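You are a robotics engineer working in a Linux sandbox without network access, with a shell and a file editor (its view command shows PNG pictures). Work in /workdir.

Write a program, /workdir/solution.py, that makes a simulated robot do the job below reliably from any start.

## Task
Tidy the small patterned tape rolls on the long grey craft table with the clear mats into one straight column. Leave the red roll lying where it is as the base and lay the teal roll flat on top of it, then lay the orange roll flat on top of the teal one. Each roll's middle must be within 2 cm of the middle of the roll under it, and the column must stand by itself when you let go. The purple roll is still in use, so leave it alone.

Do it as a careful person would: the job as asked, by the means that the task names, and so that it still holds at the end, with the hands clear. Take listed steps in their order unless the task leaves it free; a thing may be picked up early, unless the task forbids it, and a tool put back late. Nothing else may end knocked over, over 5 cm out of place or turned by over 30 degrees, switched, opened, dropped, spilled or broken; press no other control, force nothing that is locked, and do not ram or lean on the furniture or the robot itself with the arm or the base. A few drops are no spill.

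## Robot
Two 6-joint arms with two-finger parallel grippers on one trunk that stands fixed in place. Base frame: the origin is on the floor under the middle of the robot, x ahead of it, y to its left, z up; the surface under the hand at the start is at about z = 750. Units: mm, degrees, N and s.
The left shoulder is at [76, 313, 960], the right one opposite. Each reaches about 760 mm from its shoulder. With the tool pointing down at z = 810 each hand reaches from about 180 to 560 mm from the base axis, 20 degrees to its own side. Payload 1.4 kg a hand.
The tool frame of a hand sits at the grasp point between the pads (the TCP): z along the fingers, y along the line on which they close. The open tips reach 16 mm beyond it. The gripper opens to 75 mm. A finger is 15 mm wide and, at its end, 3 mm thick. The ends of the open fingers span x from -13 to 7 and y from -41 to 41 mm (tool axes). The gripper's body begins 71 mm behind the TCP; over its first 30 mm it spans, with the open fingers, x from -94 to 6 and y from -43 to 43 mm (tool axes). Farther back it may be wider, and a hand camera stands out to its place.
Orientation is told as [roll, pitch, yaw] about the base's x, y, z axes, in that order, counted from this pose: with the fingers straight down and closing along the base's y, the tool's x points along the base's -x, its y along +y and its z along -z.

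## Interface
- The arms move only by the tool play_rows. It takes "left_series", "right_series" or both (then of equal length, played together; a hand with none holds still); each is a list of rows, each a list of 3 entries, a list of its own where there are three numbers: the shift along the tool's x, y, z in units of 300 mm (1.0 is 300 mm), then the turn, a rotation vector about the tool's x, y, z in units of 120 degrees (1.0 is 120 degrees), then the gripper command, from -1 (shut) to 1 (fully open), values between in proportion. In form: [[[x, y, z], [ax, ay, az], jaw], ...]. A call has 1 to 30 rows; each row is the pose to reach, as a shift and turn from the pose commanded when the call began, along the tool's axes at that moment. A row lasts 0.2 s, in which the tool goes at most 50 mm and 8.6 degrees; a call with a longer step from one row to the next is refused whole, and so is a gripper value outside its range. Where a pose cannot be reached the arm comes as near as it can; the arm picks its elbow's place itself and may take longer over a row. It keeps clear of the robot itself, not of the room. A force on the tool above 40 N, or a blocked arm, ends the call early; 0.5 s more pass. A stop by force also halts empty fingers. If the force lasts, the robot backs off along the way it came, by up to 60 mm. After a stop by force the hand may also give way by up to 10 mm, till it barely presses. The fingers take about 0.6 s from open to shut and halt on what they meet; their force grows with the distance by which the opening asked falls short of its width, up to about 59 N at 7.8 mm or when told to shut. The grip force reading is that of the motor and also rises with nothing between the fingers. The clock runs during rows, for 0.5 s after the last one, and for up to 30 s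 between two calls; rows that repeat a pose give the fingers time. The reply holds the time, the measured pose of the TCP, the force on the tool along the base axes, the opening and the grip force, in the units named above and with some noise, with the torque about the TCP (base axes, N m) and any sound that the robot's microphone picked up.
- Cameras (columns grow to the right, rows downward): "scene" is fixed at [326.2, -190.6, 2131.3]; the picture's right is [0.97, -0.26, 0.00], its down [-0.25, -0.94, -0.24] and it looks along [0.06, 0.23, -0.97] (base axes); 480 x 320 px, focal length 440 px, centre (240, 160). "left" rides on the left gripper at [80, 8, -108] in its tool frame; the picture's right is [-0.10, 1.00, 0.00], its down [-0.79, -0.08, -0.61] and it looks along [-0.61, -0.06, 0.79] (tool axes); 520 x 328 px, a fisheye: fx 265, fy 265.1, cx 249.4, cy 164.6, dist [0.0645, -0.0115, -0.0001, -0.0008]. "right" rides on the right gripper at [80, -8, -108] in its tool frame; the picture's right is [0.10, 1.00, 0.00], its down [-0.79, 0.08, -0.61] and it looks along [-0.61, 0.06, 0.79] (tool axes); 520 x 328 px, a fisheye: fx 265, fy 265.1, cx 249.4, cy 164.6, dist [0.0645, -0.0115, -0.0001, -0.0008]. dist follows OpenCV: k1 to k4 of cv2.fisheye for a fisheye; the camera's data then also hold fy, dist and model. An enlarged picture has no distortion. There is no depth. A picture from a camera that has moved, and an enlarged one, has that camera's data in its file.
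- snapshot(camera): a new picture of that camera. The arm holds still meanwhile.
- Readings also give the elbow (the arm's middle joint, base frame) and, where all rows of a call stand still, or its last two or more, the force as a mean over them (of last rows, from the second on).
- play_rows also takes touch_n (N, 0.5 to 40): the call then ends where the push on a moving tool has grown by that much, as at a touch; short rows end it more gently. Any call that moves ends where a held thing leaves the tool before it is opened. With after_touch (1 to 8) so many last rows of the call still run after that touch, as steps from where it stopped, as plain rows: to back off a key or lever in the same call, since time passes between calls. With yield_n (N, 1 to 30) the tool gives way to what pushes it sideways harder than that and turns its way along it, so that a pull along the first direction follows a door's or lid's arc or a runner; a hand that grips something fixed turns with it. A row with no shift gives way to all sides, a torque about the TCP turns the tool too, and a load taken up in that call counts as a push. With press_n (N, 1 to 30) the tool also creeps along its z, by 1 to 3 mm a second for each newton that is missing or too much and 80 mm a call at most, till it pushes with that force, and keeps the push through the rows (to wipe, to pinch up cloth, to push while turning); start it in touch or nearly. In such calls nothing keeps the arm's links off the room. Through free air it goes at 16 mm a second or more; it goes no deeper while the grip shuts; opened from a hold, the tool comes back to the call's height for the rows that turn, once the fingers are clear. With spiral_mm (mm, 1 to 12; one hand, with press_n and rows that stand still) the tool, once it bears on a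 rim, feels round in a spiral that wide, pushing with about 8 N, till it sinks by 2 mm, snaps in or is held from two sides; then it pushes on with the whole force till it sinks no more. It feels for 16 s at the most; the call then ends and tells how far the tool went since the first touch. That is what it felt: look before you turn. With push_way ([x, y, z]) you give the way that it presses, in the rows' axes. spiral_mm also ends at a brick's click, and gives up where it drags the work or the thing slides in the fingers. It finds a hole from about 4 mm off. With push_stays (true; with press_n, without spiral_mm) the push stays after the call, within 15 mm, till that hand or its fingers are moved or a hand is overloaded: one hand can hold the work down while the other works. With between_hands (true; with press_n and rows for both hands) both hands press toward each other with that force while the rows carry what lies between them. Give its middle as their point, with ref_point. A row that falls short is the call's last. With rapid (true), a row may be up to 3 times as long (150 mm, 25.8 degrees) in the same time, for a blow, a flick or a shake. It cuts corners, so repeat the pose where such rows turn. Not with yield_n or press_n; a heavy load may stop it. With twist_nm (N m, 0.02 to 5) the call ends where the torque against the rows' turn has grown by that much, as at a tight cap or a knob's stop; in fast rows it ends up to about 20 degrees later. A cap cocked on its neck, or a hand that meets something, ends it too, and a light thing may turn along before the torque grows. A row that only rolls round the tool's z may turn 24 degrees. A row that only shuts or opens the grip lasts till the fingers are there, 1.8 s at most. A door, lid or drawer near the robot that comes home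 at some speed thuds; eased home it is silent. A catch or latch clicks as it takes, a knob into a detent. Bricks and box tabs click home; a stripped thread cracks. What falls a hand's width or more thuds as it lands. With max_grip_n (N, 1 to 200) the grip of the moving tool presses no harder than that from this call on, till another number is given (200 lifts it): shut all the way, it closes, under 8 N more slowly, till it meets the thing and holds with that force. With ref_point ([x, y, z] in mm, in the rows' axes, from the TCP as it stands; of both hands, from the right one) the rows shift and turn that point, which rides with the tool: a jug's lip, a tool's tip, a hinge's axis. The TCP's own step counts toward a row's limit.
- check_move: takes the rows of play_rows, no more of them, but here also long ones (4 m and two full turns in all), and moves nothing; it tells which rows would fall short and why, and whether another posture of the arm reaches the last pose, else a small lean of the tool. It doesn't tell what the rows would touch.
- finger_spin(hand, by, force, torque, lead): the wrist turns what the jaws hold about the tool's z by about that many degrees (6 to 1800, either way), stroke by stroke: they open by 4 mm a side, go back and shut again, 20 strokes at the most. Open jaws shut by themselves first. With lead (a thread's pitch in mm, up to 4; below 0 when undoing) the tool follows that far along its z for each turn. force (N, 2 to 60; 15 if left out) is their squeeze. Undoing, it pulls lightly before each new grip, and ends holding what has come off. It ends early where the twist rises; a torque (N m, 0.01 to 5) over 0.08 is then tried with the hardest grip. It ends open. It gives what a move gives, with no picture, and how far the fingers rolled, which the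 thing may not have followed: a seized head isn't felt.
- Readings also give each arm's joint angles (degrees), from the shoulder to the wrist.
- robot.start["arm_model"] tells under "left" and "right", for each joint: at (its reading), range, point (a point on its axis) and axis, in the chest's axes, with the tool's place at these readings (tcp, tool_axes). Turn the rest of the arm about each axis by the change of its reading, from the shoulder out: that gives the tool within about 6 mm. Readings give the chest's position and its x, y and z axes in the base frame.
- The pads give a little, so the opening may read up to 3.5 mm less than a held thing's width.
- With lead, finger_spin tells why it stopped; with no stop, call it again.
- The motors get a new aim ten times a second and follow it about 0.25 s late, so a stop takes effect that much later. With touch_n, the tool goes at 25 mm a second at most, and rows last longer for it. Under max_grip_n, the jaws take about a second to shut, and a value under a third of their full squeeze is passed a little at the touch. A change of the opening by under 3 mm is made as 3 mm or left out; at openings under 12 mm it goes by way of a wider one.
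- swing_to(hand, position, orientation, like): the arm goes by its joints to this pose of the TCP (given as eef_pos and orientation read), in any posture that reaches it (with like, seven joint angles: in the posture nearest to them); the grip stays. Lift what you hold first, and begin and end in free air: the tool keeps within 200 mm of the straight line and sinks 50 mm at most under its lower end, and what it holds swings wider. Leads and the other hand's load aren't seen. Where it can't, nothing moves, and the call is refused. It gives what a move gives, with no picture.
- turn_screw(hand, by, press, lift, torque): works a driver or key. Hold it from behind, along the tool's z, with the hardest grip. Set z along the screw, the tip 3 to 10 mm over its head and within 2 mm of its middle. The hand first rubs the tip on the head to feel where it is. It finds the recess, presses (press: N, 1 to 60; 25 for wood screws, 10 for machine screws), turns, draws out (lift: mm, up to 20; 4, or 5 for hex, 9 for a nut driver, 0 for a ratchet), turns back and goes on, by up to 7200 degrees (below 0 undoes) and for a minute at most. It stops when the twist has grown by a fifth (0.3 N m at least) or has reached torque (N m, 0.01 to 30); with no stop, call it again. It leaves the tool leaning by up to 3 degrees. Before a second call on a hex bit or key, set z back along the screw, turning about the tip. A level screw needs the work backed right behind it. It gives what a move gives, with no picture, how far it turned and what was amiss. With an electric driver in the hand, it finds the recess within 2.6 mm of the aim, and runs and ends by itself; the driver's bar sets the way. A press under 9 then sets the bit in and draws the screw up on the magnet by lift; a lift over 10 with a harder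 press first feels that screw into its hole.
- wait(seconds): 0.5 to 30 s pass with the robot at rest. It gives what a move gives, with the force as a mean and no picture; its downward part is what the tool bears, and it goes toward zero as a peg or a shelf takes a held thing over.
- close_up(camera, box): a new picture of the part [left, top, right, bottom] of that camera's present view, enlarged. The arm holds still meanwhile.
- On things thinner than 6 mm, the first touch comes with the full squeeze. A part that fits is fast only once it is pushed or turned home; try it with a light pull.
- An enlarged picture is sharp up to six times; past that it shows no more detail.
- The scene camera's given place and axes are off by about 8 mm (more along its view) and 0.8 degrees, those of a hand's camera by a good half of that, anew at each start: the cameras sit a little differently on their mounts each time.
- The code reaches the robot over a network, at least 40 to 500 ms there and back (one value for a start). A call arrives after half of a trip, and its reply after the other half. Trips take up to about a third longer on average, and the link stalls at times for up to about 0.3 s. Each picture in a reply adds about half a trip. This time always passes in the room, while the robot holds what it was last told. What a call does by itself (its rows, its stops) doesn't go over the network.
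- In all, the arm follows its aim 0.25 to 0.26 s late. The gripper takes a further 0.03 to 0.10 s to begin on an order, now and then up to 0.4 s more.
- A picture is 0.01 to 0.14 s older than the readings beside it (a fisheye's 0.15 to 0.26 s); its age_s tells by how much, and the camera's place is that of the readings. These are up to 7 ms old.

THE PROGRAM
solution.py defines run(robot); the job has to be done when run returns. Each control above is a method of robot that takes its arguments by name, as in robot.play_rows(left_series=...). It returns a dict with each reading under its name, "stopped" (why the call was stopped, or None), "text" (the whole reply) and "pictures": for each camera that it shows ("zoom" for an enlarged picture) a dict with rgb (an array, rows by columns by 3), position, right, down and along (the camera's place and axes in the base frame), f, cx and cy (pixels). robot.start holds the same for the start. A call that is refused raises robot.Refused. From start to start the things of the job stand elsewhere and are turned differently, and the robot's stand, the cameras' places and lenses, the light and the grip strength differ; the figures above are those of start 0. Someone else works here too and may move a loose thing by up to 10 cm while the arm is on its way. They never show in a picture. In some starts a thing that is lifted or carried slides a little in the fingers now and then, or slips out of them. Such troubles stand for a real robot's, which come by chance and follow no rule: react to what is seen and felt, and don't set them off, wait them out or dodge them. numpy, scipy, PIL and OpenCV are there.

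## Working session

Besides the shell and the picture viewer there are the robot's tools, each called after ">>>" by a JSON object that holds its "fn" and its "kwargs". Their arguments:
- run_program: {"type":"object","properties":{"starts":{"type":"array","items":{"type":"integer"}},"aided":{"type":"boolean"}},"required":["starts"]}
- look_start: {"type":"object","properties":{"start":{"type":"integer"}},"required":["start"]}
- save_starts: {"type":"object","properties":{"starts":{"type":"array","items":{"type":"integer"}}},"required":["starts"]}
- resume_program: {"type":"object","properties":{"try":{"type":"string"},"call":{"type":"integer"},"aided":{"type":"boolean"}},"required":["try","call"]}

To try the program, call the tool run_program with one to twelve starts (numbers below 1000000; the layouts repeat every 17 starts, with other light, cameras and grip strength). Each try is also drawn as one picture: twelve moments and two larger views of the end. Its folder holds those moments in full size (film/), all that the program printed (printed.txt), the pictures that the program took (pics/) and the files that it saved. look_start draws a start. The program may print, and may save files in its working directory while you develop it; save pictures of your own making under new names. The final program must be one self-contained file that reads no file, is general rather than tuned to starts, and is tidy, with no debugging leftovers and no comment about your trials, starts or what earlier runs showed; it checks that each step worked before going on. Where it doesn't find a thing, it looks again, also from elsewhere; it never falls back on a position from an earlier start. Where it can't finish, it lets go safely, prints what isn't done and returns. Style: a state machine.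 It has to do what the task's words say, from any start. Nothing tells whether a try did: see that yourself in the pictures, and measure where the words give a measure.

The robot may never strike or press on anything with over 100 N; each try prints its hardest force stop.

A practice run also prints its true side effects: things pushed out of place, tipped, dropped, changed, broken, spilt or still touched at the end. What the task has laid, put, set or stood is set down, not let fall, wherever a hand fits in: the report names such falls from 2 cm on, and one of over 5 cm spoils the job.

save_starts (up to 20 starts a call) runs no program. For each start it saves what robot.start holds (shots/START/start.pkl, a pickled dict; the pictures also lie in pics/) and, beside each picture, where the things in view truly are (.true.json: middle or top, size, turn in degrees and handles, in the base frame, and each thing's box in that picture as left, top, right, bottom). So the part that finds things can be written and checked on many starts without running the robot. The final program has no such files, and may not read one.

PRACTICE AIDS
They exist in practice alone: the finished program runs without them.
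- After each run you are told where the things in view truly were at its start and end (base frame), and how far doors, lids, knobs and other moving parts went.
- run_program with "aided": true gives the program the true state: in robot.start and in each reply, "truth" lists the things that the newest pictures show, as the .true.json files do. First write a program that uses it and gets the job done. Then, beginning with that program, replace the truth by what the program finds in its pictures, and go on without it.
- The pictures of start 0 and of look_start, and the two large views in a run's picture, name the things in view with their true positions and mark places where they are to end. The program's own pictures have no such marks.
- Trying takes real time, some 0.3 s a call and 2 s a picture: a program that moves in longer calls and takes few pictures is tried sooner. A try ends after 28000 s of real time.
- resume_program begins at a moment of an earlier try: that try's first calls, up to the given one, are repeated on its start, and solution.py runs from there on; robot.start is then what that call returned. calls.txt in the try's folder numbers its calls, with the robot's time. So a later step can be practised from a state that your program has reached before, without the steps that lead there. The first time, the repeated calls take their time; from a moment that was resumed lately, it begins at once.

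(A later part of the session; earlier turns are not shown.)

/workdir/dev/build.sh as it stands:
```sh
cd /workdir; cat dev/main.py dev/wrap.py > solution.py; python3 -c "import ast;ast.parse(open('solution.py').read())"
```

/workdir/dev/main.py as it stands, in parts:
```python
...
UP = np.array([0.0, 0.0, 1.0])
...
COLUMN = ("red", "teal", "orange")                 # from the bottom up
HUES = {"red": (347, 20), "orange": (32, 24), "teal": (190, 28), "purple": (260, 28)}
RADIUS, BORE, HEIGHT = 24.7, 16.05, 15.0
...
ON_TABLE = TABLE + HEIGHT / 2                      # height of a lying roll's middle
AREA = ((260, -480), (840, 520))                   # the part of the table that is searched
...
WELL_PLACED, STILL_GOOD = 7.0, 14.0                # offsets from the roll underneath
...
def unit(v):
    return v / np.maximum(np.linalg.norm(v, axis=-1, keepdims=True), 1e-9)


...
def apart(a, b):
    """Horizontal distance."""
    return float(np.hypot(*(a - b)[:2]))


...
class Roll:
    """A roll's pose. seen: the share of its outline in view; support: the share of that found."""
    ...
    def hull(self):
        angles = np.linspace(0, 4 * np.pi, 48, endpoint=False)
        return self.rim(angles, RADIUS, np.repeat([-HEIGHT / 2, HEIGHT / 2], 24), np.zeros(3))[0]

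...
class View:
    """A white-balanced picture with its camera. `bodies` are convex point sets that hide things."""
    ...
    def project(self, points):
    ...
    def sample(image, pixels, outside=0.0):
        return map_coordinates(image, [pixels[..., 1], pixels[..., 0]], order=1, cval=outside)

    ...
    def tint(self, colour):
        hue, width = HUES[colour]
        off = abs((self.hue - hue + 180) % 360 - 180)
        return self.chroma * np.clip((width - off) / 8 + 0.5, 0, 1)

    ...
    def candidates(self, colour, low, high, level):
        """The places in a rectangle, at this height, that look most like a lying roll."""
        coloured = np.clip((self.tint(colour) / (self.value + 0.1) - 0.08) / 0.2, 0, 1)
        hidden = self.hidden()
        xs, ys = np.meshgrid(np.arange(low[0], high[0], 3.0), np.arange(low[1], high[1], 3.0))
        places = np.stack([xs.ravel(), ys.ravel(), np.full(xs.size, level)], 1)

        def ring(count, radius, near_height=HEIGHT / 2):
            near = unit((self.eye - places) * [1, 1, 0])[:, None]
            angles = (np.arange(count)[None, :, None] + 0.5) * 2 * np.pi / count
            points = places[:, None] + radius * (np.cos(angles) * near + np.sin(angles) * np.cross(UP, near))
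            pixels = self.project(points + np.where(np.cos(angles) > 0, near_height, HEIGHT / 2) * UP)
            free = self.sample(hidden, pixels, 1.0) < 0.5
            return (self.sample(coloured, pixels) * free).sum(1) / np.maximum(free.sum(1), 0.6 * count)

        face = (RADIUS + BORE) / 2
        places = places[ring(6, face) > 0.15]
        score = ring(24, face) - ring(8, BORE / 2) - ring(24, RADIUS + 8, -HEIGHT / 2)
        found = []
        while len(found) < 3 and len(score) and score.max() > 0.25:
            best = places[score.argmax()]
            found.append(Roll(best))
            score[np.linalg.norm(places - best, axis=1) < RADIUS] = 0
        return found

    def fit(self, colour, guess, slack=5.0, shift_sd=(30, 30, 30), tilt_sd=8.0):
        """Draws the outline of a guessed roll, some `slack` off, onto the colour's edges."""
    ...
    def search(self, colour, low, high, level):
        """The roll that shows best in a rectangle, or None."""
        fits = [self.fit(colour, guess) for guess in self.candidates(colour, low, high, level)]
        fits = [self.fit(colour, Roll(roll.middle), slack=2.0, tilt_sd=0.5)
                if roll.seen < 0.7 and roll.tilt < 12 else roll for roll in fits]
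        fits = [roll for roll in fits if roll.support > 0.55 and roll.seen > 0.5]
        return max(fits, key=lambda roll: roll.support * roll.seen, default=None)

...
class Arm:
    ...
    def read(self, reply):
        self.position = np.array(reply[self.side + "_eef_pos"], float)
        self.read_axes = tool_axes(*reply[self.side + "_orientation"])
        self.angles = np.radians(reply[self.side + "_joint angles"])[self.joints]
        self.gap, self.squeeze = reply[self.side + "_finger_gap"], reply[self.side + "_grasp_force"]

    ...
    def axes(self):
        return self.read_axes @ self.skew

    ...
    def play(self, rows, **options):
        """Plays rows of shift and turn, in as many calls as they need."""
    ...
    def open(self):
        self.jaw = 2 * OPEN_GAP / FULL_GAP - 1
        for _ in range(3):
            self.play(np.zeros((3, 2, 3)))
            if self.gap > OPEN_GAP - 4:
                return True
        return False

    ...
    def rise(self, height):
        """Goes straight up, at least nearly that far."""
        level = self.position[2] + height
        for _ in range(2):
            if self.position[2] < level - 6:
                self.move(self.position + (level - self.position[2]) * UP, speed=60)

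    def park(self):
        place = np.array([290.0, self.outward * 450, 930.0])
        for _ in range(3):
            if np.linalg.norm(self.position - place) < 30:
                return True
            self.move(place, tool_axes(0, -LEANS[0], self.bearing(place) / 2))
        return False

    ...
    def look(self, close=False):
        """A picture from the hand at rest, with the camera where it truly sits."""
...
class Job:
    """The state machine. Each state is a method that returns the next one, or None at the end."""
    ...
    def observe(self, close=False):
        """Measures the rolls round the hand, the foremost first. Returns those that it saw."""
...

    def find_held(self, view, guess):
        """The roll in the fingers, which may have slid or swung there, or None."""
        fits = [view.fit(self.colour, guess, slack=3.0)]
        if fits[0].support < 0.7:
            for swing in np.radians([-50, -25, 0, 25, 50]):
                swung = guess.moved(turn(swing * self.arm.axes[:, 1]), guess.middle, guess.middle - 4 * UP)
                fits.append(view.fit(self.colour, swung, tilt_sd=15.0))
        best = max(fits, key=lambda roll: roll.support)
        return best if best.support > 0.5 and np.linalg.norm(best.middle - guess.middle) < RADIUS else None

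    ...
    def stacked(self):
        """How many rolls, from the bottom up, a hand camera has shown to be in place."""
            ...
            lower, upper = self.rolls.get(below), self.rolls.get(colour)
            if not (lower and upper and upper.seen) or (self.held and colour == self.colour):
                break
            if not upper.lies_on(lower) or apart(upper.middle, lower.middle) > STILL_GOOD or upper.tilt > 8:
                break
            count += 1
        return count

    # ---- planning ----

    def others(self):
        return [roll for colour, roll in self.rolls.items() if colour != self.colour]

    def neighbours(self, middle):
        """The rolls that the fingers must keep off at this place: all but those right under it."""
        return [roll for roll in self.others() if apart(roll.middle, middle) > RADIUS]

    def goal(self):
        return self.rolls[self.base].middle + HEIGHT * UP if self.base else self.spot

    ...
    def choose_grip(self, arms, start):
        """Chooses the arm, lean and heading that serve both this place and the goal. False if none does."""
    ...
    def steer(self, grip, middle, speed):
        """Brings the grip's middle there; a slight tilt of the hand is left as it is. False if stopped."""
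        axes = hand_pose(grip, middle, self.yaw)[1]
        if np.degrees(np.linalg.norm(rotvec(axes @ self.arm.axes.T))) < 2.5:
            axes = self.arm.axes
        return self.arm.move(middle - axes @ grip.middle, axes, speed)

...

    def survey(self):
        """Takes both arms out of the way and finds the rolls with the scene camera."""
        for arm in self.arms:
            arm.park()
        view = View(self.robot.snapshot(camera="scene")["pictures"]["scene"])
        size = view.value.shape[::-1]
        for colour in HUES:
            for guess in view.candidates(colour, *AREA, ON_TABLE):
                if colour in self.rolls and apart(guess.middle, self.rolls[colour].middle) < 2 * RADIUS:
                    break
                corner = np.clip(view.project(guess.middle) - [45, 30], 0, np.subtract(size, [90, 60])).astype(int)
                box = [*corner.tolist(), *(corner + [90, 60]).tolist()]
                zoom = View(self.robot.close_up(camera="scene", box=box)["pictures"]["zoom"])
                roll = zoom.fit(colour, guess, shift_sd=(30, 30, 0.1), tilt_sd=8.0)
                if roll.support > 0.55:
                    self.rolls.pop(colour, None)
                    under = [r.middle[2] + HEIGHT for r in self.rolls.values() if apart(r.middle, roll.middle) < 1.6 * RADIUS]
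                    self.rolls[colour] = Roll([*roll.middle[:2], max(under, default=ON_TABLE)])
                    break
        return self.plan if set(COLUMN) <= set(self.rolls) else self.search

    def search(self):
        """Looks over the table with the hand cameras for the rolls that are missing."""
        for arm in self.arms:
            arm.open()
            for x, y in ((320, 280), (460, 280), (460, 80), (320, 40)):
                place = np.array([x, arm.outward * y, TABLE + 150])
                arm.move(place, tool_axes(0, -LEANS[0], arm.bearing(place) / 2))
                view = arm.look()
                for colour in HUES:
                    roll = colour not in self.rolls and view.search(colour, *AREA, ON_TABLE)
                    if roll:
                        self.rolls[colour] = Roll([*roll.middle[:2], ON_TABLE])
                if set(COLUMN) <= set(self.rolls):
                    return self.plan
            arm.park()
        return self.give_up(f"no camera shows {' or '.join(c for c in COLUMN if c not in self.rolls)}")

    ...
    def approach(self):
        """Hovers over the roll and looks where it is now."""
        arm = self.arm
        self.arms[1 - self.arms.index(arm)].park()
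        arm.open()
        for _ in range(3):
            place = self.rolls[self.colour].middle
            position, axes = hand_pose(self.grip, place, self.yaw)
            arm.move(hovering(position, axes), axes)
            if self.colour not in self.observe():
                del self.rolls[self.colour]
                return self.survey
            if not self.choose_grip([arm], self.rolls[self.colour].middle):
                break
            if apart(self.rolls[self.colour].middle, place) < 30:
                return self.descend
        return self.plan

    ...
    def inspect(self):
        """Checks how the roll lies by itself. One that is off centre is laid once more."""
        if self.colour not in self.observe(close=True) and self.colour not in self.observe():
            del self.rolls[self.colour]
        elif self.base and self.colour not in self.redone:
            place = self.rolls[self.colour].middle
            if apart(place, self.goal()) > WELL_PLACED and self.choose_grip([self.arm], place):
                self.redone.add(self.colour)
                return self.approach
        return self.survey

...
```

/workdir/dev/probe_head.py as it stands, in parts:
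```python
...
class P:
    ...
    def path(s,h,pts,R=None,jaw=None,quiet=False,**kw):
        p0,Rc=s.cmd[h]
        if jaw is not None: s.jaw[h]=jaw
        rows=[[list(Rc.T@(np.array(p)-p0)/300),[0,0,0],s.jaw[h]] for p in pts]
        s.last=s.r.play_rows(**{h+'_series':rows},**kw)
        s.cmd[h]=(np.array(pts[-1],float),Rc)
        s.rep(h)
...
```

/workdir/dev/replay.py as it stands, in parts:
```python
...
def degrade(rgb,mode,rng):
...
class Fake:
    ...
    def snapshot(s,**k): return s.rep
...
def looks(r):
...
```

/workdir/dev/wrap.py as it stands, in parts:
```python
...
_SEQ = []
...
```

```bash
cd /workdir && ls runs/010_start4 runs/010_start4/pics | head -70; python3 - <<'E'
import pickle,numpy as np,cv2
st,log=pickle.load(open('runs/010_start4/log.pkl','rb'))
for i,(k,kw,rep) in enumerate(log):
    if k in('snapshot','close_up'): print(i+1,k,kw.get('camera'),end='; ')
p=list(log[38][2]['pictures'].values())[0]
cv2.imwrite('/tmp/o.png',cv2.resize(p['rgb'][...,::-1],None,fx=2,fy=2))
E
```

```text
runs/010_start4:
calls.txt
dev.txt
film
film.png
log.pkl
pics
printed.txt
solution.py

runs/010_start4/pics:
000_left.json
000_left.png
000_right.json
000_right.png
000_scene.json
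000_scene.png
003_scene.json
003_scene.png
004_zoom.json
004_zoom.png
005_zoom.json
005_zoom.png
006_zoom.json
006_zoom.png
007_zoom.json
007_zoom.png
011_left.json
011_left.png
013_zoom.json
013_zoom.png
015_zoom.json
015_zoom.png
018_zoom.json
018_zoom.png
020_zoom.json
020_zoom.png
024_left.json
024_left.png
026_zoom.json
026_zoom.png
028_zoom.json
028_zoom.png
031_zoom.json
031_zoom.png
033_zoom.json
033_zoom.png
035_zoom.json
035_zoom.png
039_zoom.json
039_zoom.png
042_scene.json
042_scene.png
046_right.json
046_right.png
048_scene.json
048_scene.png
049_zoom.json
049_zoom.png
053_right.json
053_right.png
055_zoom.json
055_zoom.png
057_zoom.json
057_zoom.png
059_zoom.json
059_zoom.png
062_zoom.json
062_zoom.png
065_right.json
3 snapshot scene; 4 close_up scene; 5 close_up scene; 6 close_up scene; 7 close_up scene; 10 snapshot left; 12 close_up left; 14 close_up left; 16 close_up left; 18 close_up left; 21 snapshot left; 23 close_up left; 25 close_up left; 27 close_up left; 29 close_up left; 31 close_up left; 34 close_up left; 36 snapshot scene; 39 snapshot right; 41 snapshot scene; 42 close_up scene; 45 snapshot right; 47 close_up right; 49 close_up right; 51 close_up right; 53 close_up right; 56 snapshot right; 58 snapshot right; 64 close_up right; 68 close_up right; 70 snapshot scene; 73 snapshot left; 75 close_up left; 77 close_up left; 79 close_up left; 81 close_up left; 84 snapshot left; 86 close_up left; 88 close_up left; 90 close_up left; 94 close_up left; 96 snapshot scene; 
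```

View /tmp/o.png

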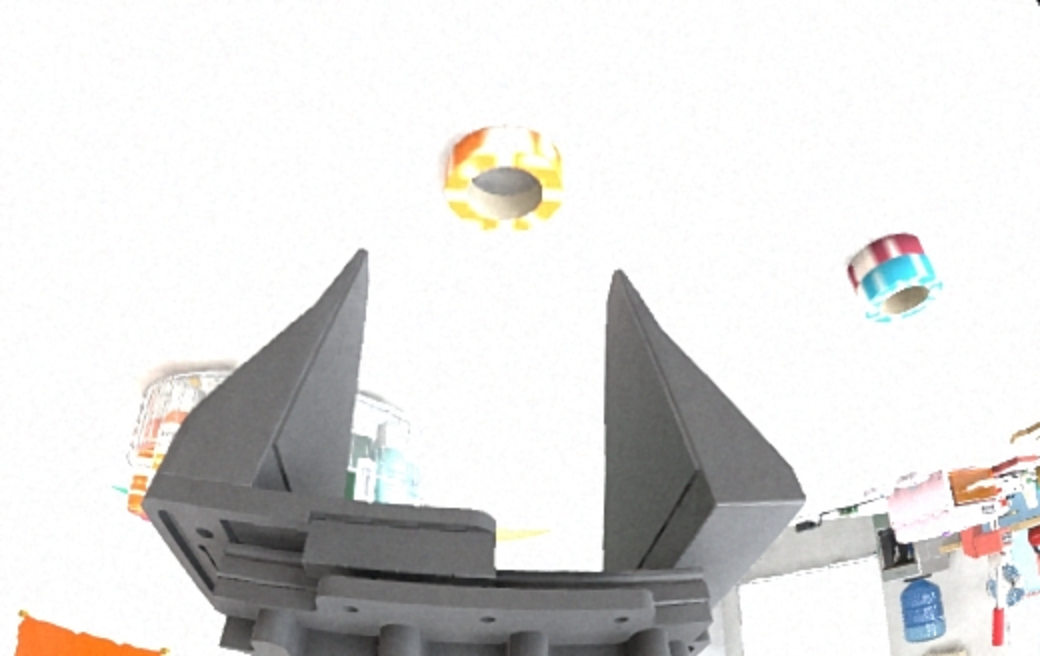

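```bash
cd /workdir && cat > dev/fp.py <<'E'
"""Supports of true and false search fits."""
import sys; sys.path.insert(0,'dev')
from replay import *
import main
def one2(args):
    r,mode=args; rng=np.random.default_rng(0); out=[]
    for o,j,f,close in looks(r):
        if o['state'] not in('approach','carry','inspect') : continue
        p=list(f.rep['pictures'].values())[0]; p['rgb']=degrade(p['rgb'],mode,rng)
        v=j.arm.look(close)
        if o['held']: v.bodies.append(Roll(*o['after'][o['colour']]).hull())
        for c,t in o['after'].items():
            if o['held'] and c==o['colour']: continue
            pl=t[0]
            for g in v.candidates(c,*AREA,pl[2]):
                ro=v.fit(c,g)
                out.append((r[5:],o['n'],o['state'],c,c in o['seen'],apart(ro.middle,pl),ro.middle[2]-pl[2],ro.support,ro.seen,ro.tilt,apart(ro.middle,j.arm.position)))
    return out
if __name__=='__main__':
    with Pool(2) as P:
        for mode in sys.argv[1].split(','):
            res=sum(P.map(one2,[(r,mode) for r in sys.argv[2:]]),[])
            t=[x for x in res if x[5]<8 and x[4] and x[8]>0.5]; fl=[x for x in res if (x[5]>12 if x[4] else x[5]>70) and x[8]>0.5]
            print(mode,'true',len(t),np.percentile([x[7] for x in t],[0,1,5,25,50]).round(2).tolist(),'false',len(fl))
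            for x in sorted(fl,key=lambda x:-x[7])[:8]: print('   ',x[:5],np.round(x[5:],2).tolist())
E
export OMP_NUM_THREADS=1; time python3 dev/fp.py none,over380,warm runs/011_*
```

```text
none true 146 [0.07, 0.1, 0.12, 0.77, 0.88] false 102
    ('011_start8', 56, 'inspect', 'orange', True) [499.76, 5.93, 0.39, 0.6, 5.42, 507.51]
    ('011_start26', 21, 'carry', 'orange', True) [25.29, -8.17, 0.36, 0.56, 6.31, 154.0]
    ('011_start15', 30, 'inspect', 'orange', True) [37.17, -3.92, 0.33, 0.65, 1.82, 109.98]
    ('011_start7', 36, 'approach', 'teal', True) [43.04, 0.93, 0.32, 0.61, 2.84, 101.08]
    ('011_start47', 39, 'approach', 'teal', True) [39.62, -2.39, 0.32, 0.64, 3.89, 178.1]
    ('011_start9', 35, 'approach', 'purple', True) [36.69, -3.16, 0.3, 1.0, 3.6, 125.07]
    ('011_start55', 10, 'approach', 'teal', True) [32.91, -8.51, 0.29, 0.61, 1.76, 25.23]
    ('011_start11', 21, 'carry', 'orange', True) [44.03, -0.2, 0.28, 0.76, 5.79, 178.03]
over380 true 120 [0.06, 0.09, 0.12, 0.26, 0.49] false 89
    ('011_start8', 36, 'approach', 'orange', True) [13.89, -17.36, 0.41, 1.0, 7.24, 50.17]
    ('011_start13', 39, 'approach', 'orange', True) [314.93, 4.24, 0.4, 1.0, 3.3, 348.97]
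    ('011_start55', 39, 'approach', 'orange', True) [412.31, 2.26, 0.31, 0.66, 6.02, 413.27]
    ('011_start9', 21, 'carry', 'purple', True) [25.04, -4.62, 0.31, 1.0, 2.69, 176.95]
    ('011_start7', 36, 'approach', 'teal', True) [44.77, 1.59, 0.31, 0.61, 1.98, 100.67]
    ('011_start8', 10, 'approach', 'purple', False) [98.69, 0.63, 0.31, 0.51, 1.76, 225.33]
    ('011_start26', 10, 'approach', 'purple', False) [70.48, 4.43, 0.3, 1.0, 9.03, 374.07]
    ('011_start26', 21, 'carry', 'purple', True) [16.59, -5.55, 0.3, 1.0, 1.58, 149.93]
warm true 112 [0.07, 0.09, 0.1, 0.2, 0.59] false 105
    ('011_start7', 10, 'approach', 'orange', False) [168.77, 19.98, 0.42, 1.0, 4.13, 9.15]
    ('011_start26', 21, 'carry', 'orange', True) [25.03, -8.8, 0.36, 0.56, 4.75, 154.75]
    ('011_start13', 39, 'approach', 'orange', True) [283.83, -10.63, 0.35, 0.79, 10.0, 258.87]
    ('011_start10', 10, 'approach', 'orange', False) [260.05, -0.51, 0.34, 0.58, 1.45, 133.73]
    ('011_start11', 21, 'carry', 'orange', True) [28.74, -5.14, 0.33, 1.0, 7.58, 157.48]
    ('011_start11', 32, 'inspect', 'orange', True) [15.27, -7.44, 0.3, 0.51, 4.24, 112.76]
    ('011_start7', 36, 'approach', 'teal', True) [45.24, 2.87, 0.28, 0.61, 0.84, 98.62]
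    ('011_start47', 10, 'approach', 'orange', False) [281.45, -1.35, 0.28, 1.0, 6.92, 259.96]
real	0m49.630s
user	1m24.998s
sys	0m6.702s
```

```bash
cd /workdir && cp dev/main.py dev/main_v3.py && python3 - <<'E'
s=open('dev/main.py').read()
s=s.replace('HUES = {"red": (347, 20), "orange": (32, 24), "teal": (190, 28), "purple": (260, 28)}','HUES = {"red": (342, 25), "orange": (38, 30), "teal": (190, 34), "purple": (264, 32)}')
s=s.replace('fits = [roll for roll in fits if roll.support > 0.55 and roll.seen > 0.5]','fits = [roll for roll in fits if roll.support > 0.45 and roll.seen > 0.5]')
s=s.replace('return best if best.support > 0.5 and','return best if best.support > 0.42 and')
open('dev/main.py','w').write(s)
E
export OMP_NUM_THREADS=1; time python3 dev/replay.py none,over380,warm,cold runs/011_*
```

```text
== none
  target 123/123 err med 0.0 p95 0.1 max 0.3  support p5 0.83 missed {} bad []
  held   135/135 err med 0.0 p95 0.1 max 0.8  support p5 0.81 missed {} bad []
  base   135/135 err med 0.0 p95 0.1 max 0.3  support p5 0.54 missed {} bad []
  under  24/24 err med 0.0 p95 0.2 max 0.2  support p5 0.61 missed {} bad []
== over380
  target 122/123 err med 0.7 p95 5.2 max 7.5  support p5 0.50 missed {('approach', 'orange'): 1} bad [('start10', 10, 'teal', 5), ('start10', 37, 'orange', 5), ('start13', 39, 'orange', 6), ('start14', 40, 'orange', 5), ('start15', 10, 'teal', 5), ('start15', 35, 'orange', 6)]
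  held   135/135 err med 0.4 p95 1.9 max 5.5  support p5 0.64 missed {} bad [('start10', 48, 'orange', 5), ('start55', 50, 'orange', 6)]
  base   134/135 err med 0.5 p95 1.5 max 4.5  support p5 0.49 missed {('inspect', 'teal'): 1} bad []
  under  23/24 err med 1.1 p95 2.8 max 3.3  support p5 0.52 missed {('inspect', 'red'): 1} bad []
== warm
  target 119/123 err med 0.5 p95 3.4 max 14.9  support p5 0.56 missed {('approach', 'orange'): 4} bad [('start47', 10, 'teal', 7), ('start47', 39, 'orange', 15), ('start7', 10, 'teal', 5), ('start7', 36, 'orange', 6)]
  held   135/135 err med 0.6 p95 2.0 max 4.5  support p5 0.51 missed {} bad [('start47', 25, 'teal', 5)]
  base   132/135 err med 0.4 p95 1.7 max 3.4  support p5 0.45 missed {('centre', 'teal'): 1, ('inspect', 'teal'): 2} bad []
  under  22/24 err med 0.9 p95 2.1 max 2.2  support p5 0.55 missed {('inspect', 'red'): 2} bad []
== cold
  target 123/123 err med 0.5 p95 2.9 max 13.0  support p5 0.64 missed {} bad [('start47', 10, 'teal', 13), ('start8', 10, 'teal', 11)]
  held   135/135 err med 0.4 p95 1.8 max 5.3  support p5 0.70 missed {} bad [('start55', 50, 'orange', 5)]
  base   134/135 err med 0.5 p95 2.4 max 4.7  support p5 0.47 missed {('inspect', 'red'): 1} bad [('start15', 21, 'red', 5)]
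  under  24/24 err med 1.2 p95 2.0 max 2.1  support p5 0.47 missed {} bad []
real	2m33.623s
user	4m29.146s
sys	0m3.810s
```

```bash
cd /workdir && python3 - <<'E'
import pickle,glob,numpy as np
rows=[]
for d in sorted(glob.glob('shots/*/start.pkl')):
    s=pickle.load(open(d,'rb'))
    for c,p in s['pictures'].items():
        x=p['rgb'].astype(float); v=x.max(2); pale=(v-x.min(2)<0.25*v)&(v>=np.median(v))
        w=np.median(x[pale],0); rows.append((d.split('/')[1],c,*w,(v>=254).mean()))
a=np.array([r[2:] for r in rows])
print('G',np.percentile(a[:,1],[0,5,25,50,75,95,100]))
print('R/G',np.percentile(a[:,0]/a[:,1],[0,5,25,50,75,95,100]).round(2))
print('B/G',np.percentile(a[:,2]/a[:,1],[0,5,25,50,75,95,100]).round(2))
for r in sorted(rows,key=lambda r:-max(r[2:5]))[:14]: print(r)
E
```

```text
G [142.  160.5 178.  194.  212.  238.  255. ]
R/G [0.88 0.95 0.98 1.   1.02 1.06 1.09]
B/G [0.91 0.92 0.95 0.98 1.   1.04 1.09]
('4', 'right', np.float64(255.0), np.float64(255.0), np.float64(255.0), np.float64(0.6372244371482176))
('12', 'left', np.float64(253.0), np.float64(247.0), np.float64(230.0), np.float64(0.2570532363977486))
('47', 'right', np.float64(253.0), np.float64(240.0), np.float64(226.0), np.float64(0.22799601313320825))
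('3', 'right', np.float64(252.0), np.float64(251.0), np.float64(239.0), np.float64(0.2222560975609756))
('50', 'left', np.float64(252.0), np.float64(248.0), np.float64(231.0), np.float64(0.2233935272045028))
('26', 'left', np.float64(224.0), np.float64(234.0), np.float64(248.0), np.float64(0.18593456848030018))
('40', 'left', np.float64(247.0), np.float64(247.0), np.float64(230.0), np.float64(0.16767706378986866))
('30', 'scene', np.float64(246.0), np.float64(246.0), np.float64(230.0), np.float64(0.15505859375))
('13', 'left', np.float64(242.0), np.float64(236.0), np.float64(225.0), np.float64(0.1302298311444653))
('55', 'right', np.float64(238.0), np.float64(240.0), np.float64(242.0), np.float64(0.05947467166979362))
('56', 'right', np.float64(240.0), np.float64(234.0), np.float64(217.0), np.float64(0.09730886491557224))
('11', 'scene', np.float64(232.0), np.float64(239.0), np.float64(237.0), np.float64(0.07594401041666667))
('8', 'scene', np.float64(234.0), np.float64(237.0), np.float64(234.0), np.float64(0.05153645833333333))
('21', 'right', np.float64(222.0), np.float64(234.0), np.float64(236.0), np.float64(0.03533653846153846))
```

```bash
cd /workdir && cat > dev/miss.py <<'E'
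import sys; sys.path.insert(0,'dev')
from replay import *
mode=sys.argv[1]; tiles=[]
for r in sys.argv[2:]:
    rng=np.random.default_rng(0)
    for o,j,f,close in looks(r):
        if o['state']!='approach': continue
        p=list(f.rep['pictures'].values())[0]; p['rgb']=degrade(p['rgb'],mode,rng)
        c=o['colour']; pl=j.rolls[c].middle
        seen=j.observe(close)
        if c in seen and np.linalg.norm(j.rolls[c].middle-o['after'][c][0])<8: continue
        v=j.arm.look(close)
        cs=v.candidates(c,pl-130,pl+130,pl[2])
        print(r,o['n'],c,[(np.round(g.middle-o['after'][c][0]),round(v.fit(c,g).support,2)) for g in cs])
        u=v.project(o['after'][c][0]).astype(int)
        cut=lambda im: cv2.resize(np.pad(im,((60,60),(60,60),(0,0)))[u[1]:u[1]+120,u[0]:u[0]+120],None,fx=2.5,fy=2.5)
        tiles.append(np.vstack([cut(p['rgb'][...,::-1]),cut(np.dstack([np.clip(v.tint(c)*400,0,255).astype(np.uint8)]*3))]))
if tiles: cv2.imwrite('/tmp/o.png',np.hstack(tiles))
E
export OMP_NUM_THREADS=1; python3 dev/miss.py warm runs/011_*
```

```text
runs/011_start13 39 orange []
runs/011_start15 35 orange []
runs/011_start47 39 orange []
runs/011_start55 39 orange []
runs/011_start8 36 orange []
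```

View /tmp/o.png

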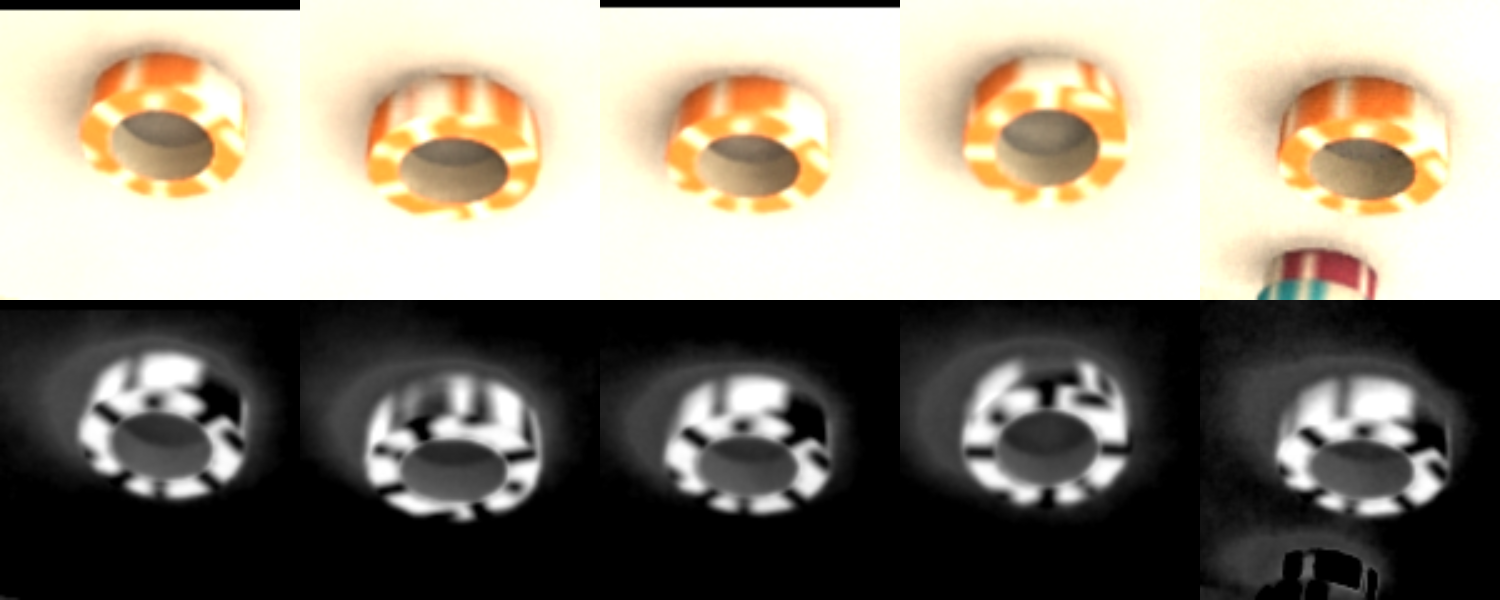

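```bash
cd /workdir && python3 - <<'E'
import json
print(open('shots/3/pics/000_scene.true.json').read()[:1500])
E
cat > dev/cand.py <<'E'
import sys; sys.path.insert(0,'dev')
from replay import *
import json
def variant(f,bw,th):
    def candidates(self, colour, low, high, level):
        coloured = np.clip(f(self.tint(colour),self.value), 0, 1)
        hidden = self.hidden()
        xs, ys = np.meshgrid(np.arange(low[0], high[0], 3.0), np.arange(low[1], high[1], 3.0))
        places = np.stack([xs.ravel(), ys.ravel(), np.full(xs.size, level)], 1)
        def ring(count, radius, near_height=HEIGHT / 2):
            near = unit((self.eye - places) * [1, 1, 0])[:, None]
            angles = (np.arange(count)[None, :, None] + 0.5) * 2 * np.pi / count
            points = places[:, None] + radius * (np.cos(angles) * near + np.sin(angles) * np.cross(UP, near))
            pixels = self.project(points + np.where(np.cos(angles) > 0, near_height, HEIGHT / 2) * UP)
            free = self.sample(hidden, pixels, 1.0) < 0.5
            return (self.sample(coloured, pixels) * free).sum(1) / np.maximum(free.sum(1), 0.6 * count)
        face = (RADIUS + BORE) / 2
        places = places[ring(6, face) > 0.15]
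        score = ring(24, face) - bw*ring(8, BORE / 2) - ring(24, RADIUS + 8, -HEIGHT / 2)
        found = []
        while len(found) < 3 and len(score) and score.max() > th:
            best = places[score.argmax()]
            found.append(Roll(best,support=score.max()))
            score[np.linalg.norm(places - best, axis=1) < RADIUS] = 0
        return found
    return candidates
V={'old':variant(lambda t,v:(t/(v+.1)-.08)/.2,1,0),'a':variant(lambda t,v:(t-.06)/.25,.5,0),'b':variant(lambda t,v:(t-.06)/.2,.7,0),'c':variant(lambda t,v:(t-.08)/.3,1,0),'d':variant(lambda t,v:(t-.05)/.35,.7,0)}
def scene(args):
    n,mode=args; rng=np.random.default_rng(0)
    s=pickle.load(open(f'shots/{n}/start.pkl','rb')); p=s['pictures']['scene']
    if mode!='none':
        x=p['rgb'].astype(np.float32); v=x.max(2); mat=np.median(x[(v-x.min(2)<0.25*v)&(v>=np.median(v))],0)
        x={'over':x*330/mat.mean(),'warm':x/mat*[300,275,245],'cold':x/mat*[250,280,305]}[mode]; p['rgb']=np.clip(x,0,255).astype(np.uint8)
    tr=json.load(open(f'shots/{n}/pics/000_scene.true.json')); tr=tr['things'] if isinstance(tr,dict) else tr
    tr=[np.array(t['centre']) for t in tr if t.get('name')=='washi tape']
    if len(tr)<4: return []
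    v=View(p); out=[]
    for c,t in zip(('teal','red','orange','purple'),tr):
        for k,f in V.items():
            cs=f(v,c,*AREA,ON_TABLE); rank=[i for i,g in enumerate(cs) if apart(g.middle,t)<55]
            out.append((k,n,c,rank[0] if rank else 9,cs[rank[0]].support if rank else 0,max([g.support for g in cs if apart(g.middle,t)>=70],default=0)))
    return out
def hand(args):
    r,mode=args; rng=np.random.default_rng(0); out=[]
    for o,j,f,close in looks(r):
        c=o['colour']
        if o['state']!='approach' or c not in o['seen']: continue
        p=list(f.rep['pictures'].values())[0]; p['rgb']=degrade(p['rgb'],{'over':'over380'}.get(mode,mode),rng)
        v=j.arm.look(close); t=o['after'][c][0]; pl=j.rolls[c].middle
        for k,g in V.items():
            cs=g(v,c,pl-130,pl+130,pl[2]); rank=[i for i,g in enumerate(cs) if apart(g.middle,t)<15]
            out.append((k,r,c,rank[0] if rank else 9,cs[rank[0]].support if rank else 0,max([g.support for g in cs if apart(g.middle,t)>=50],default=0)))
    return out
if __name__=='__main__':
  with Pool(2) as P:
    for fn,items in ((scene,range(0,57,2)),(hand,glob.glob('runs/01[12]_*'))):
      for mode in ('none','over','warm','cold'):
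        res=sum(P.map(fn,[(n,mode) for n in items]),[])
        for k in V:
            rs=[x for x in res if x[0]==k]
            print(fn.__name__,mode,k,len(rs),dict(collections.Counter(x[3] for x in rs)),'true',np.percentile([x[4] for x in rs],[0,5,10,50]).round(2).tolist(),'false',np.percentile([x[5] for x in rs],[50,90,100]).round(2).tolist())
E
export OMP_NUM_THREADS=1; time python3 dev/cand.py
```

```text
{"time_s": 0.0, "things": [{"name": "washi tape", "centre": [437.0, 63.0, 759.0], "size": [50.0, 43.0, 15.0], "yaw": -149.0, "tilt": 0, "foot_top_z": [752.0, 767.0], "box": [234, 219, 255, 240]}, {"name": "washi tape", "centre": [540.0, 0.0, 759.0], "size": [50.0, 43.0, 15.0], "yaw": -90.0, "tilt": 0, "foot_top_z": [752.0, 767.0], "box": [184, 219, 205, 241]}, {"name": "washi tape", "centre": [460.0, -283.0, 759.0], "size": [50.0, 43.0, 15.0], "yaw": 27.0, "tilt": 0, "foot_top_z": [752.0, 767.0], "box": [158, 117, 177, 136]}, {"name": "washi tape", "centre": [591.0, 100.0, 759.0], "size": [50.0, 43.0, 15.0], "yaw": 106.0, "tilt": 0, "foot_top_z": [752.0, 767.0], "box": [186, 266, 208, 289]}, {"name": "craft mat", "centre": [552.0, 5.0, 751.0], "size": [630.0, 445.0, 2.0], "yaw": -91.0, "tilt": 0, "foot_top_z": [750.0, 752.0], "box": [60, 102, 339, 320]}, {"name": "scrap tub", "centre": [680.0, 730.0, 790.0], "size": [130.0, 110.0, 80.0], "yaw": -90.0, "tilt": 0, "foot_top_z": [750.0, 830.0]}]}
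scene none old 116 {0: 116} true [0.22, 0.48, 0.52, 0.71] false [0.0, 0.23, 0.45]
scene none a 116 {0: 116} true [0.2, 0.43, 0.5, 0.73] false [0.0, 0.22, 0.48]
scene none b 116 {0: 116} true [0.22, 0.54, 0.61, 0.84] false [0.0, 0.23, 0.47]
scene none c 116 {0: 116} true [0.16, 0.29, 0.35, 0.57] false [0.0, 0.2, 0.48]
scene none d 116 {0: 116} true [0.17, 0.34, 0.38, 0.57] false [0.0, 0.19, 0.47]
scene over old 116 {0: 113, 1: 3} true [0.1, 0.17, 0.23, 0.4] false [0.0, 0.23, 0.41]
scene over a 116 {0: 116} true [0.11, 0.21, 0.25, 0.42] false [0.0, 0.2, 0.47]
scene over b 116 {0: 116} true [0.14, 0.27, 0.3, 0.47] false [0.0, 0.2, 0.47]
scene over c 116 {0: 110, 9: 5, 1: 1} true [0.0, 0.14, 0.17, 0.34] false [0.0, 0.13, 0.47]
scene over d 116 {0: 112, 9: 3, 1: 1} true [0.0, 0.16, 0.19, 0.35] false [0.0, 0.14, 0.45]
scene warm old 116 {0: 111, 1: 3, 9: 2} true [0.0, 0.15, 0.24, 0.42] false [0.0, 0.16, 0.52]
scene warm a 116 {0: 115, 1: 1} true [0.14, 0.25, 0.29, 0.52] false [0.0, 0.17, 0.49]
scene warm b 116 {0: 116} true [0.16, 0.3, 0.36, 0.52] false [0.0, 0.18, 0.51]
scene warm c 116 {0: 111, 9: 4, 1: 1} true [0.0, 0.14, 0.19, 0.42] false [0.0, 0.14, 0.47]
scene warm d 116 {0: 114, 1: 1, 9: 1} true [0.0, 0.2, 0.23, 0.43] false [0.0, 0.13, 0.47]
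scene cold old 116 {0: 115, 9: 1} true [0.0, 0.22, 0.29, 0.5] false [0.0, 0.21, 0.43]
scene cold a 116 {0: 114, 9: 2} true [0.0, 0.19, 0.25, 0.54] false [0.0, 0.22, 0.41]
scene cold b 116 {0: 115, 9: 1} true [0.0, 0.24, 0.31, 0.57] false [0.0, 0.21, 0.42]
scene cold c 116 {0: 107, 9: 9} true [0.0, 0.0, 0.15, 0.46] false [0.0, 0.21, 0.43]
scene cold d 116 {0: 112, 9: 4} true [0.0, 0.14, 0.2, 0.45] false [0.0, 0.2, 0.41]
hand none old 51 {0: 41, 9: 10} true [0.0, 0.0, 0.0, 0.87] false [0.0, 0.18, 0.3]
hand none a 51 {0: 41, 9: 10} true [0.0, 0.0, 0.0, 0.92] false [0.0, 0.19, 0.3]
hand none b 51 {0: 42, 9: 9} true [0.0, 0.0, 0.0, 0.95] false [0.0, 0.19, 0.29]
hand none c 51 {0: 40, 9: 11} true [0.0, 0.0, 0.0, 0.85] false [0.0, 0.2, 0.31]
hand none d 51 {0: 40, 9: 11} true [0.0, 0.0, 0.0, 0.85] false [0.0, 0.19, 0.31]
hand over old 51 {0: 39, 9: 12} true [0.0, 0.0, 0.0, 0.5] false [0.0, 0.22, 0.31]
hand over a 51 {0: 39, 9: 12} true [0.0, 0.0, 0.0, 0.54] false [0.0, 0.22, 0.31]
hand over b 51 {9: 13, 0: 38} true [0.0, 0.0, 0.0, 0.53] false [0.0, 0.26, 0.32]
hand over c 51 {0: 37, 9: 14} true [0.0, 0.0, 0.0, 0.48] false [0.0, 0.21, 0.31]
hand over d 51 {0: 37, 9: 14} true [0.0, 0.0, 0.0, 0.49] false [0.0, 0.21, 0.31]
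hand warm old 51 {0: 33, 9: 17, 1: 1} true [0.0, 0.0, 0.0, 0.3] false [0.13, 0.23, 0.31]
hand warm a 51 {0: 40, 9: 11} true [0.0, 0.0, 0.0, 0.62] false [0.13, 0.21, 0.32]
hand warm b 51 {0: 40, 9: 11} true [0.0, 0.0, 0.0, 0.53] false [0.15, 0.21, 0.32]
hand warm c 51 {0: 40, 9: 11} true [0.0, 0.0, 0.0, 0.58] false [0.0, 0.2, 0.32]
hand warm d 51 {0: 39, 9: 12} true [0.0, 0.0, 0.0, 0.55] false [0.0, 0.19, 0.32]
hand cold old 51 {0: 39, 9: 12} true [0.0, 0.0, 0.0, 0.72] false [0.0, 0.2, 0.34]
hand cold a 51 {0: 39, 9: 12} true [0.0, 0.0, 0.0, 0.75] false [0.0, 0.19, 0.34]
hand cold b 51 {0: 41, 9: 10} true [0.0, 0.0, 0.0, 0.75] false [0.0, 0.21, 0.33]
hand cold c 51 {0: 39, 9: 12} true [0.0, 0.0, 0.0, 0.72] false [0.0, 0.2, 0.33]
hand cold d 51 {0: 40, 9: 11} true [0.0, 0.0, 0.0, 0.7] false [0.0, 0.18, 0.33]
real	2m0.169s
user	3m15.967s
sys	0m19.531s
```

```bash
cd /workdir && python3 - <<'E'
s=open('dev/main.py').read()
s=s.replace('coloured = np.clip((self.tint(colour) / (self.value + 0.1) - 0.08) / 0.2, 0, 1)','coloured = np.clip((self.tint(colour) - 0.06) / 0.2, 0, 1)')
s=s.replace('score = ring(24, face) - ring(8, BORE / 2) - ring','score = ring(24, face) - 0.7 * ring(8, BORE / 2) - ring')
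s=s.replace('score.max() > 0.25','score.max() > 0.15')
open('dev/main.py','w').write(s)
E
cat > dev/zoomt.py <<'E'
import sys; sys.path.insert(0,'dev')
from replay import *
def deg(p,mode,mat):
    p=dict(p)
    if mode!='none':
        x=p['rgb'].astype(np.float32)
        x={'over':x*350/mat.mean(),'warm':x/mat*[300,275,245],'cold':x/mat*[250,280,305]}[mode]; p['rgb']=np.clip(x,0,255).astype(np.uint8)
    return p
def one3(args):
    r,mode=args; st,log=pickle.load(open(f'{r}/log.pkl','rb')); out=[]
    sc=[rep for k,kw,rep in log if k=='snapshot' and kw['camera']=='scene'][0]['pictures']['scene']
    zs=[(kw,rep['pictures']['zoom']) for k,kw,rep in log[:9] if k=='close_up' and kw['camera']=='scene']
    x=zs[0][1]['rgb'].astype(np.float32); v=x.max(2); mat=np.median(x[(v-x.min(2)<0.25*v)&(v>=np.median(v))],0)
    v=View(deg(sc,mode,mat))
    for c in HUES:
        g=v.candidates(c,*AREA,ON_TABLE)[0]; u=v.project(g.middle)
        kw,z=min(zs,key=lambda t:np.hypot(*(np.add(t[0]['box'][:2],[45,30])-u)))
        zv=View(deg(z,mode,mat)); out.append((r,c,zv.fit(c,g,shift_sd=(30,30,.1)).support, max(zv.fit(o,g,shift_sd=(30,30,.1)).support for o in HUES if o!=c)))
    return out
if __name__=='__main__':
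  with Pool(2) as P:
    for mode in ('none','over','warm','cold'):
        res=sum(P.map(one3,[(r,mode) for r in glob.glob('runs/01[012]_*')]),[])
        for c in HUES: print(mode,c,np.percentile([x[2] for x in res if x[1]==c],[0,10,50]).round(2).tolist(),'other colour',round(max(x[3] for x in res if x[1]==c),2))
E
export OMP_NUM_THREADS=1; time python3 dev/zoomt.py;  python3 dev/replay.py none,over380,warm runs/012_*
```

```text
none red [0.62, 0.69, 0.81] other colour 0.13
none orange [0.71, 0.85, 0.92] other colour 0.0
none teal [0.64, 0.77, 0.89] other colour 0.1
none purple [0.63, 0.76, 0.86] other colour 0.19
== none
  target 133/133 err med 0.0 p95 0.1 max 0.3  support p5 0.85 missed {} bad []
  held   154/154 err med 0.0 p95 0.1 max 1.1  support p5 0.82 missed {} bad []
  base   150/150 err med 0.0 p95 0.1 max 0.3  support p5 0.57 missed {} bad []
  under  25/25 err med 0.0 p95 0.2 max 0.4  support p5 0.58 missed {} bad []
== over380
  target 133/133 err med 1.0 p95 6.5 max 9.4  support p5 0.53 missed {} bad [('start17', 35, 'orange', 8), ('start18', 10, 'teal', 6), ('start19', 10, 'teal', 9), ('start19', 41, 'orange', 6), ('start20', 36, 'orange', 7), ('start21', 39, 'orange', 7)]
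  held   154/154 err med 0.5 p95 2.5 max 6.0  support p5 0.63 missed {} bad [('start17', 46, 'orange', 6), ('start21', 50, 'orange', 6)]
  base   147/150 err med 0.5 p95 2.0 max 3.2  support p5 0.50 missed {('carry', 'teal'): 3} bad []
  under  22/25 err med 1.5 p95 2.2 max 2.2  support p5 0.51 missed {('carry', 'red'): 3} bad []
== warm
  target 133/133 err med 0.5 p95 3.7 max 5.4  support p5 0.62 missed {} bad [('start18', 37, 'orange', 5), ('start21', 39, 'orange', 5), ('start22', 37, 'orange', 5), ('start23', 35, 'orange', 5)]
  held   154/154 err med 0.6 p95 1.9 max 5.2  support p5 0.53 missed {} bad [('start23', 21, 'teal', 5)]
  base   146/150 err med 0.6 p95 2.0 max 3.9  support p5 0.46 missed {('touch_down', 'teal'): 3, ('inspect', 'teal'): 1} bad []
  under  24/25 err med 1.3 p95 2.3 max 3.1  support p5 0.47 missed {('inspect', 'red'): 1} bad []multiprocessing.pool.RemoteTraceback: 
"""
Traceback (most recent call last):
  File "/workdir/dev/zoomt.py", line 16, in one3
    g=v.candidates(c,*AREA,ON_TABLE)[0]; u=v.project(g.middle)
      ~~~~~~~~~~~~~~~~~~~~~~~~~~~~~~^^^
IndexError: list index out of range
"""

The above exception was the direct cause of the following exception:

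Traceback (most recent call last):
  File "/workdir/dev/zoomt.py", line 23, in <module>
    res=sum(P.map(one3,[(r,mode) for r in glob.glob('runs/01[012]_*')]),[])
            ~~~~~^^^^^^^^^^^^^^^^^^^^^^^^^^^^^^^^^^^^^^^^^^^^^^^^^^^^^^
IndexError: list index out of range

real	0m25.148s
user	0m43.586s
sys	0m2.442s
```

```bash
cd /workdir && python3 - <<'E'
s=open('dev/main.py').read()
old=s[s.index('    def survey(self):'):s.index('    def search(self):\n        """Looks over')]
new='''    def survey(self):
        """Takes both arms out of the way and finds, with the scene camera, the rolls that aren't where they were."""
        for arm in self.arms:
            arm.park()
        view = View(self.robot.snapshot(camera="scene")["pictures"]["scene"])
        for colour in HUES:
            guesses = view.candidates(colour, *AREA, ON_TABLE)
            if colour in self.rolls and any(apart(g.middle, self.rolls[colour].middle) < 2 * RADIUS for g in guesses):
                continue
            place = self.confirm(view, colour, guesses)
            if place is not None:
                self.rolls.pop(colour, None)
                under = [roll.middle[2] for roll in self.rolls.values() if apart(roll.middle, place) < 1.6 * RADIUS]
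                self.rolls[colour] = Roll([*place[:2], max(under) + HEIGHT if under else ON_TABLE])
        return self.plan if set(COLUMN) <= set(self.rolls) else self.search

'''
s=s.replace(old,new)
s=s.replace('''    def find_held(self, view, guess):''','''    def confirm(self, view, colour, guesses):
        """Checks the scene camera's guesses in enlarged pictures. Returns the roll's place, or None."""
        best, size = Roll(np.zeros(3)), np.array([90, 60])
        for guess in guesses:
            corner = np.clip(view.project(guess.middle) - size / 2, 0, view.value.shape[::-1] - size).astype(int)
            zoom = self.robot.close_up(camera="scene", box=np.r_[corner, corner + size].tolist())["pictures"]["zoom"]
            best = max(best, View(zoom).fit(colour, guess, shift_sd=(30, 30, 0.1)), key=lambda roll: roll.support)
            if best.support > 0.6:
                break
        return best.middle if best.support > 0.4 else None

    def find_held(self, view, guess):''')
s=s.replace('''                return self.survey
            if not self.choose_grip([arm], self.rolls[self.colour].middle):
                break
''','''                return self.survey
            if self.centred() or not self.choose_grip([arm], self.rolls[self.colour].middle):
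                break
''')
s=s.replace('''    # ---- planning ----
''','''    def centred(self):
        """Whether the roll at work lies on the column, as well as it can be laid."""
        roll = self.rolls[self.colour]
        return self.stacked() > COLUMN.index(self.colour) and apart(roll.middle, self.goal()) <= WELL_PLACED

    # ---- planning ----
''')
s=s.replace('''        elif self.base and self.colour not in self.redone:
            place = self.rolls[self.colour].middle
            if apart(place, self.goal()) > WELL_PLACED and self.choose_grip([self.arm], place):
                self.redone.add(self.colour)
''','''        elif self.base and self.colour not in self.redone and not self.centred():
            if self.choose_grip([self.arm], self.rolls[self.colour].middle):
                self.redone.add(self.colour)
''')
open('dev/main.py','w').write(s)
t=open('dev/zoomt.py').read()
t=t.replace("g=v.candidates(c,*AREA,ON_TABLE)[0]; u","g=v.candidates(c,*AREA,ON_TABLE)\n        if not g: out.append((r,c,0,0)); continue\n        g=g[0]; u")
open('dev/zoomt.py','w').write(t)
E
cat > dev/fault.py <<'E'


# ---------------- development fault injection ----------------
_sig = tuple()
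def _inject(robot):
    key = '%.1f %.1f' % tuple(robot.start['pictures']['scene']['position'][:2])
    faults = _FAULTS.get(key, [])
    print('faults', faults)
    for fl in faults:
        kind, state, colour, arg = fl
        def mk(kind=kind, state=state, colour=colour, arg=arg, f=getattr(Job, state), done=[]):
            done = []
            def g(s):
                if not done and (colour is None or s.colour == colour):
                    done.append(1); _SEQ.append('<%s>' % kind); a = s.arm
                    if kind == 'drop':      # arg: offset along tool x, y (horizontal), height over goal
                        off = arg[0] * unit(a.axes[:, 0] * [1, 1, 0]) + arg[1] * unit(a.axes[:, 1] * [1, 1, 0]) + arg[2] * UP
                        s.steer(s.held, s.goal() + off, 50); s.steer(s.held, s.goal() + off, 50)
                        j = a.jaw; a.jaw = 0.9; a.play(np.zeros((2, 2, 3))); a.rise(30); a.jaw = j; a.play(np.zeros((6, 2, 3)))
                        return s.lost
                    if kind == 'shift':     # arg: which roll, offset
                        for c in arg[0]: s.rolls[c].middle[:2] += arg[1]
                    if kind == 'blind':     # scene camera doesn't show these
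                        c0 = Job.confirm
                        Job.confirm = lambda s, v, c, g: None if c in arg else c0(s, v, c, g)
                    if kind == 'gone':      # no camera shows these
                        t0 = View.tint
                        View.tint = lambda v, c: t0(v, c) * (c not in arg)
                    if kind == 'relay':
                        cg = Job.choose_grip; n = []
                        def choose(s, arms, start):
                            if not n: n.append(1); return False
                            return cg(s, arms, start)
                        Job.choose_grip = choose
                return f(s)
            g.__name__ = state
            return g
        setattr(Job, state, mk())


_run2 = run


def run(robot):
    _inject(robot)
    _run2(robot)
E
cat > dev/fbuild.py <<'E'
import sys,pickle
F=eval(sys.argv[1]); D={}
for n,f in F.items():
    s=pickle.load(open(f'/workdir/shots/{n}/start.pkl','rb')); D['%.1f %.1f'%tuple(s['pictures']['scene']['position'][:2])]=f
open('/workdir/solution.py','w').write(open('/workdir/dev/main.py').read()+open('/workdir/dev/wrap.py').read()+'\n_FAULTS = %r\n'%D+open('/workdir/dev/fault.py').read())
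print(list(F))
E
export OMP_NUM_THREADS=1; python3 dev/zoomt.py
python3 dev/fbuild.py "{30:[('drop','touch_down','teal',(30,0,12))],31:[('drop','touch_down','teal',(0,30,12))],32:[('drop','touch_down','orange',(-28,0,15))],33:[('drop','touch_down','orange',(0,-27,15))],34:[('drop','touch_down','teal',(12,12,15))],35:[('drop','touch_down','orange',(-8,14,18))]}"
```

```text
none red [0.62, 0.69, 0.81] other colour 0.13
none orange [0.71, 0.85, 0.92] other colour 0.0
none teal [0.64, 0.77, 0.89] other colour 0.1
none purple [0.63, 0.76, 0.86] other colour 0.19
over red [0.0, 0.43, 0.58] other colour 0.2
over orange [0.0, 0.51, 0.63] other colour 0.13
over teal [0.0, 0.53, 0.6] other colour 0.26
over purple [0.0, 0.43, 0.53] other colour 0.22
warm red [0.0, 0.56, 0.67] other colour 0.16
warm orange [0.59, 0.65, 0.71] other colour 0.05
warm teal [0.0, 0.59, 0.72] other colour 0.15
warm purple [0.0, 0.49, 0.65] other colour 0.21
cold red [0.0, 0.43, 0.7] other colour 0.1
cold orange [0.53, 0.66, 0.74] other colour 0.12
cold teal [0.56, 0.65, 0.74] other colour 0.03
cold purple [0.56, 0.63, 0.71] other colour 0.14
[30, 31, 32, 33, 34, 35]
```

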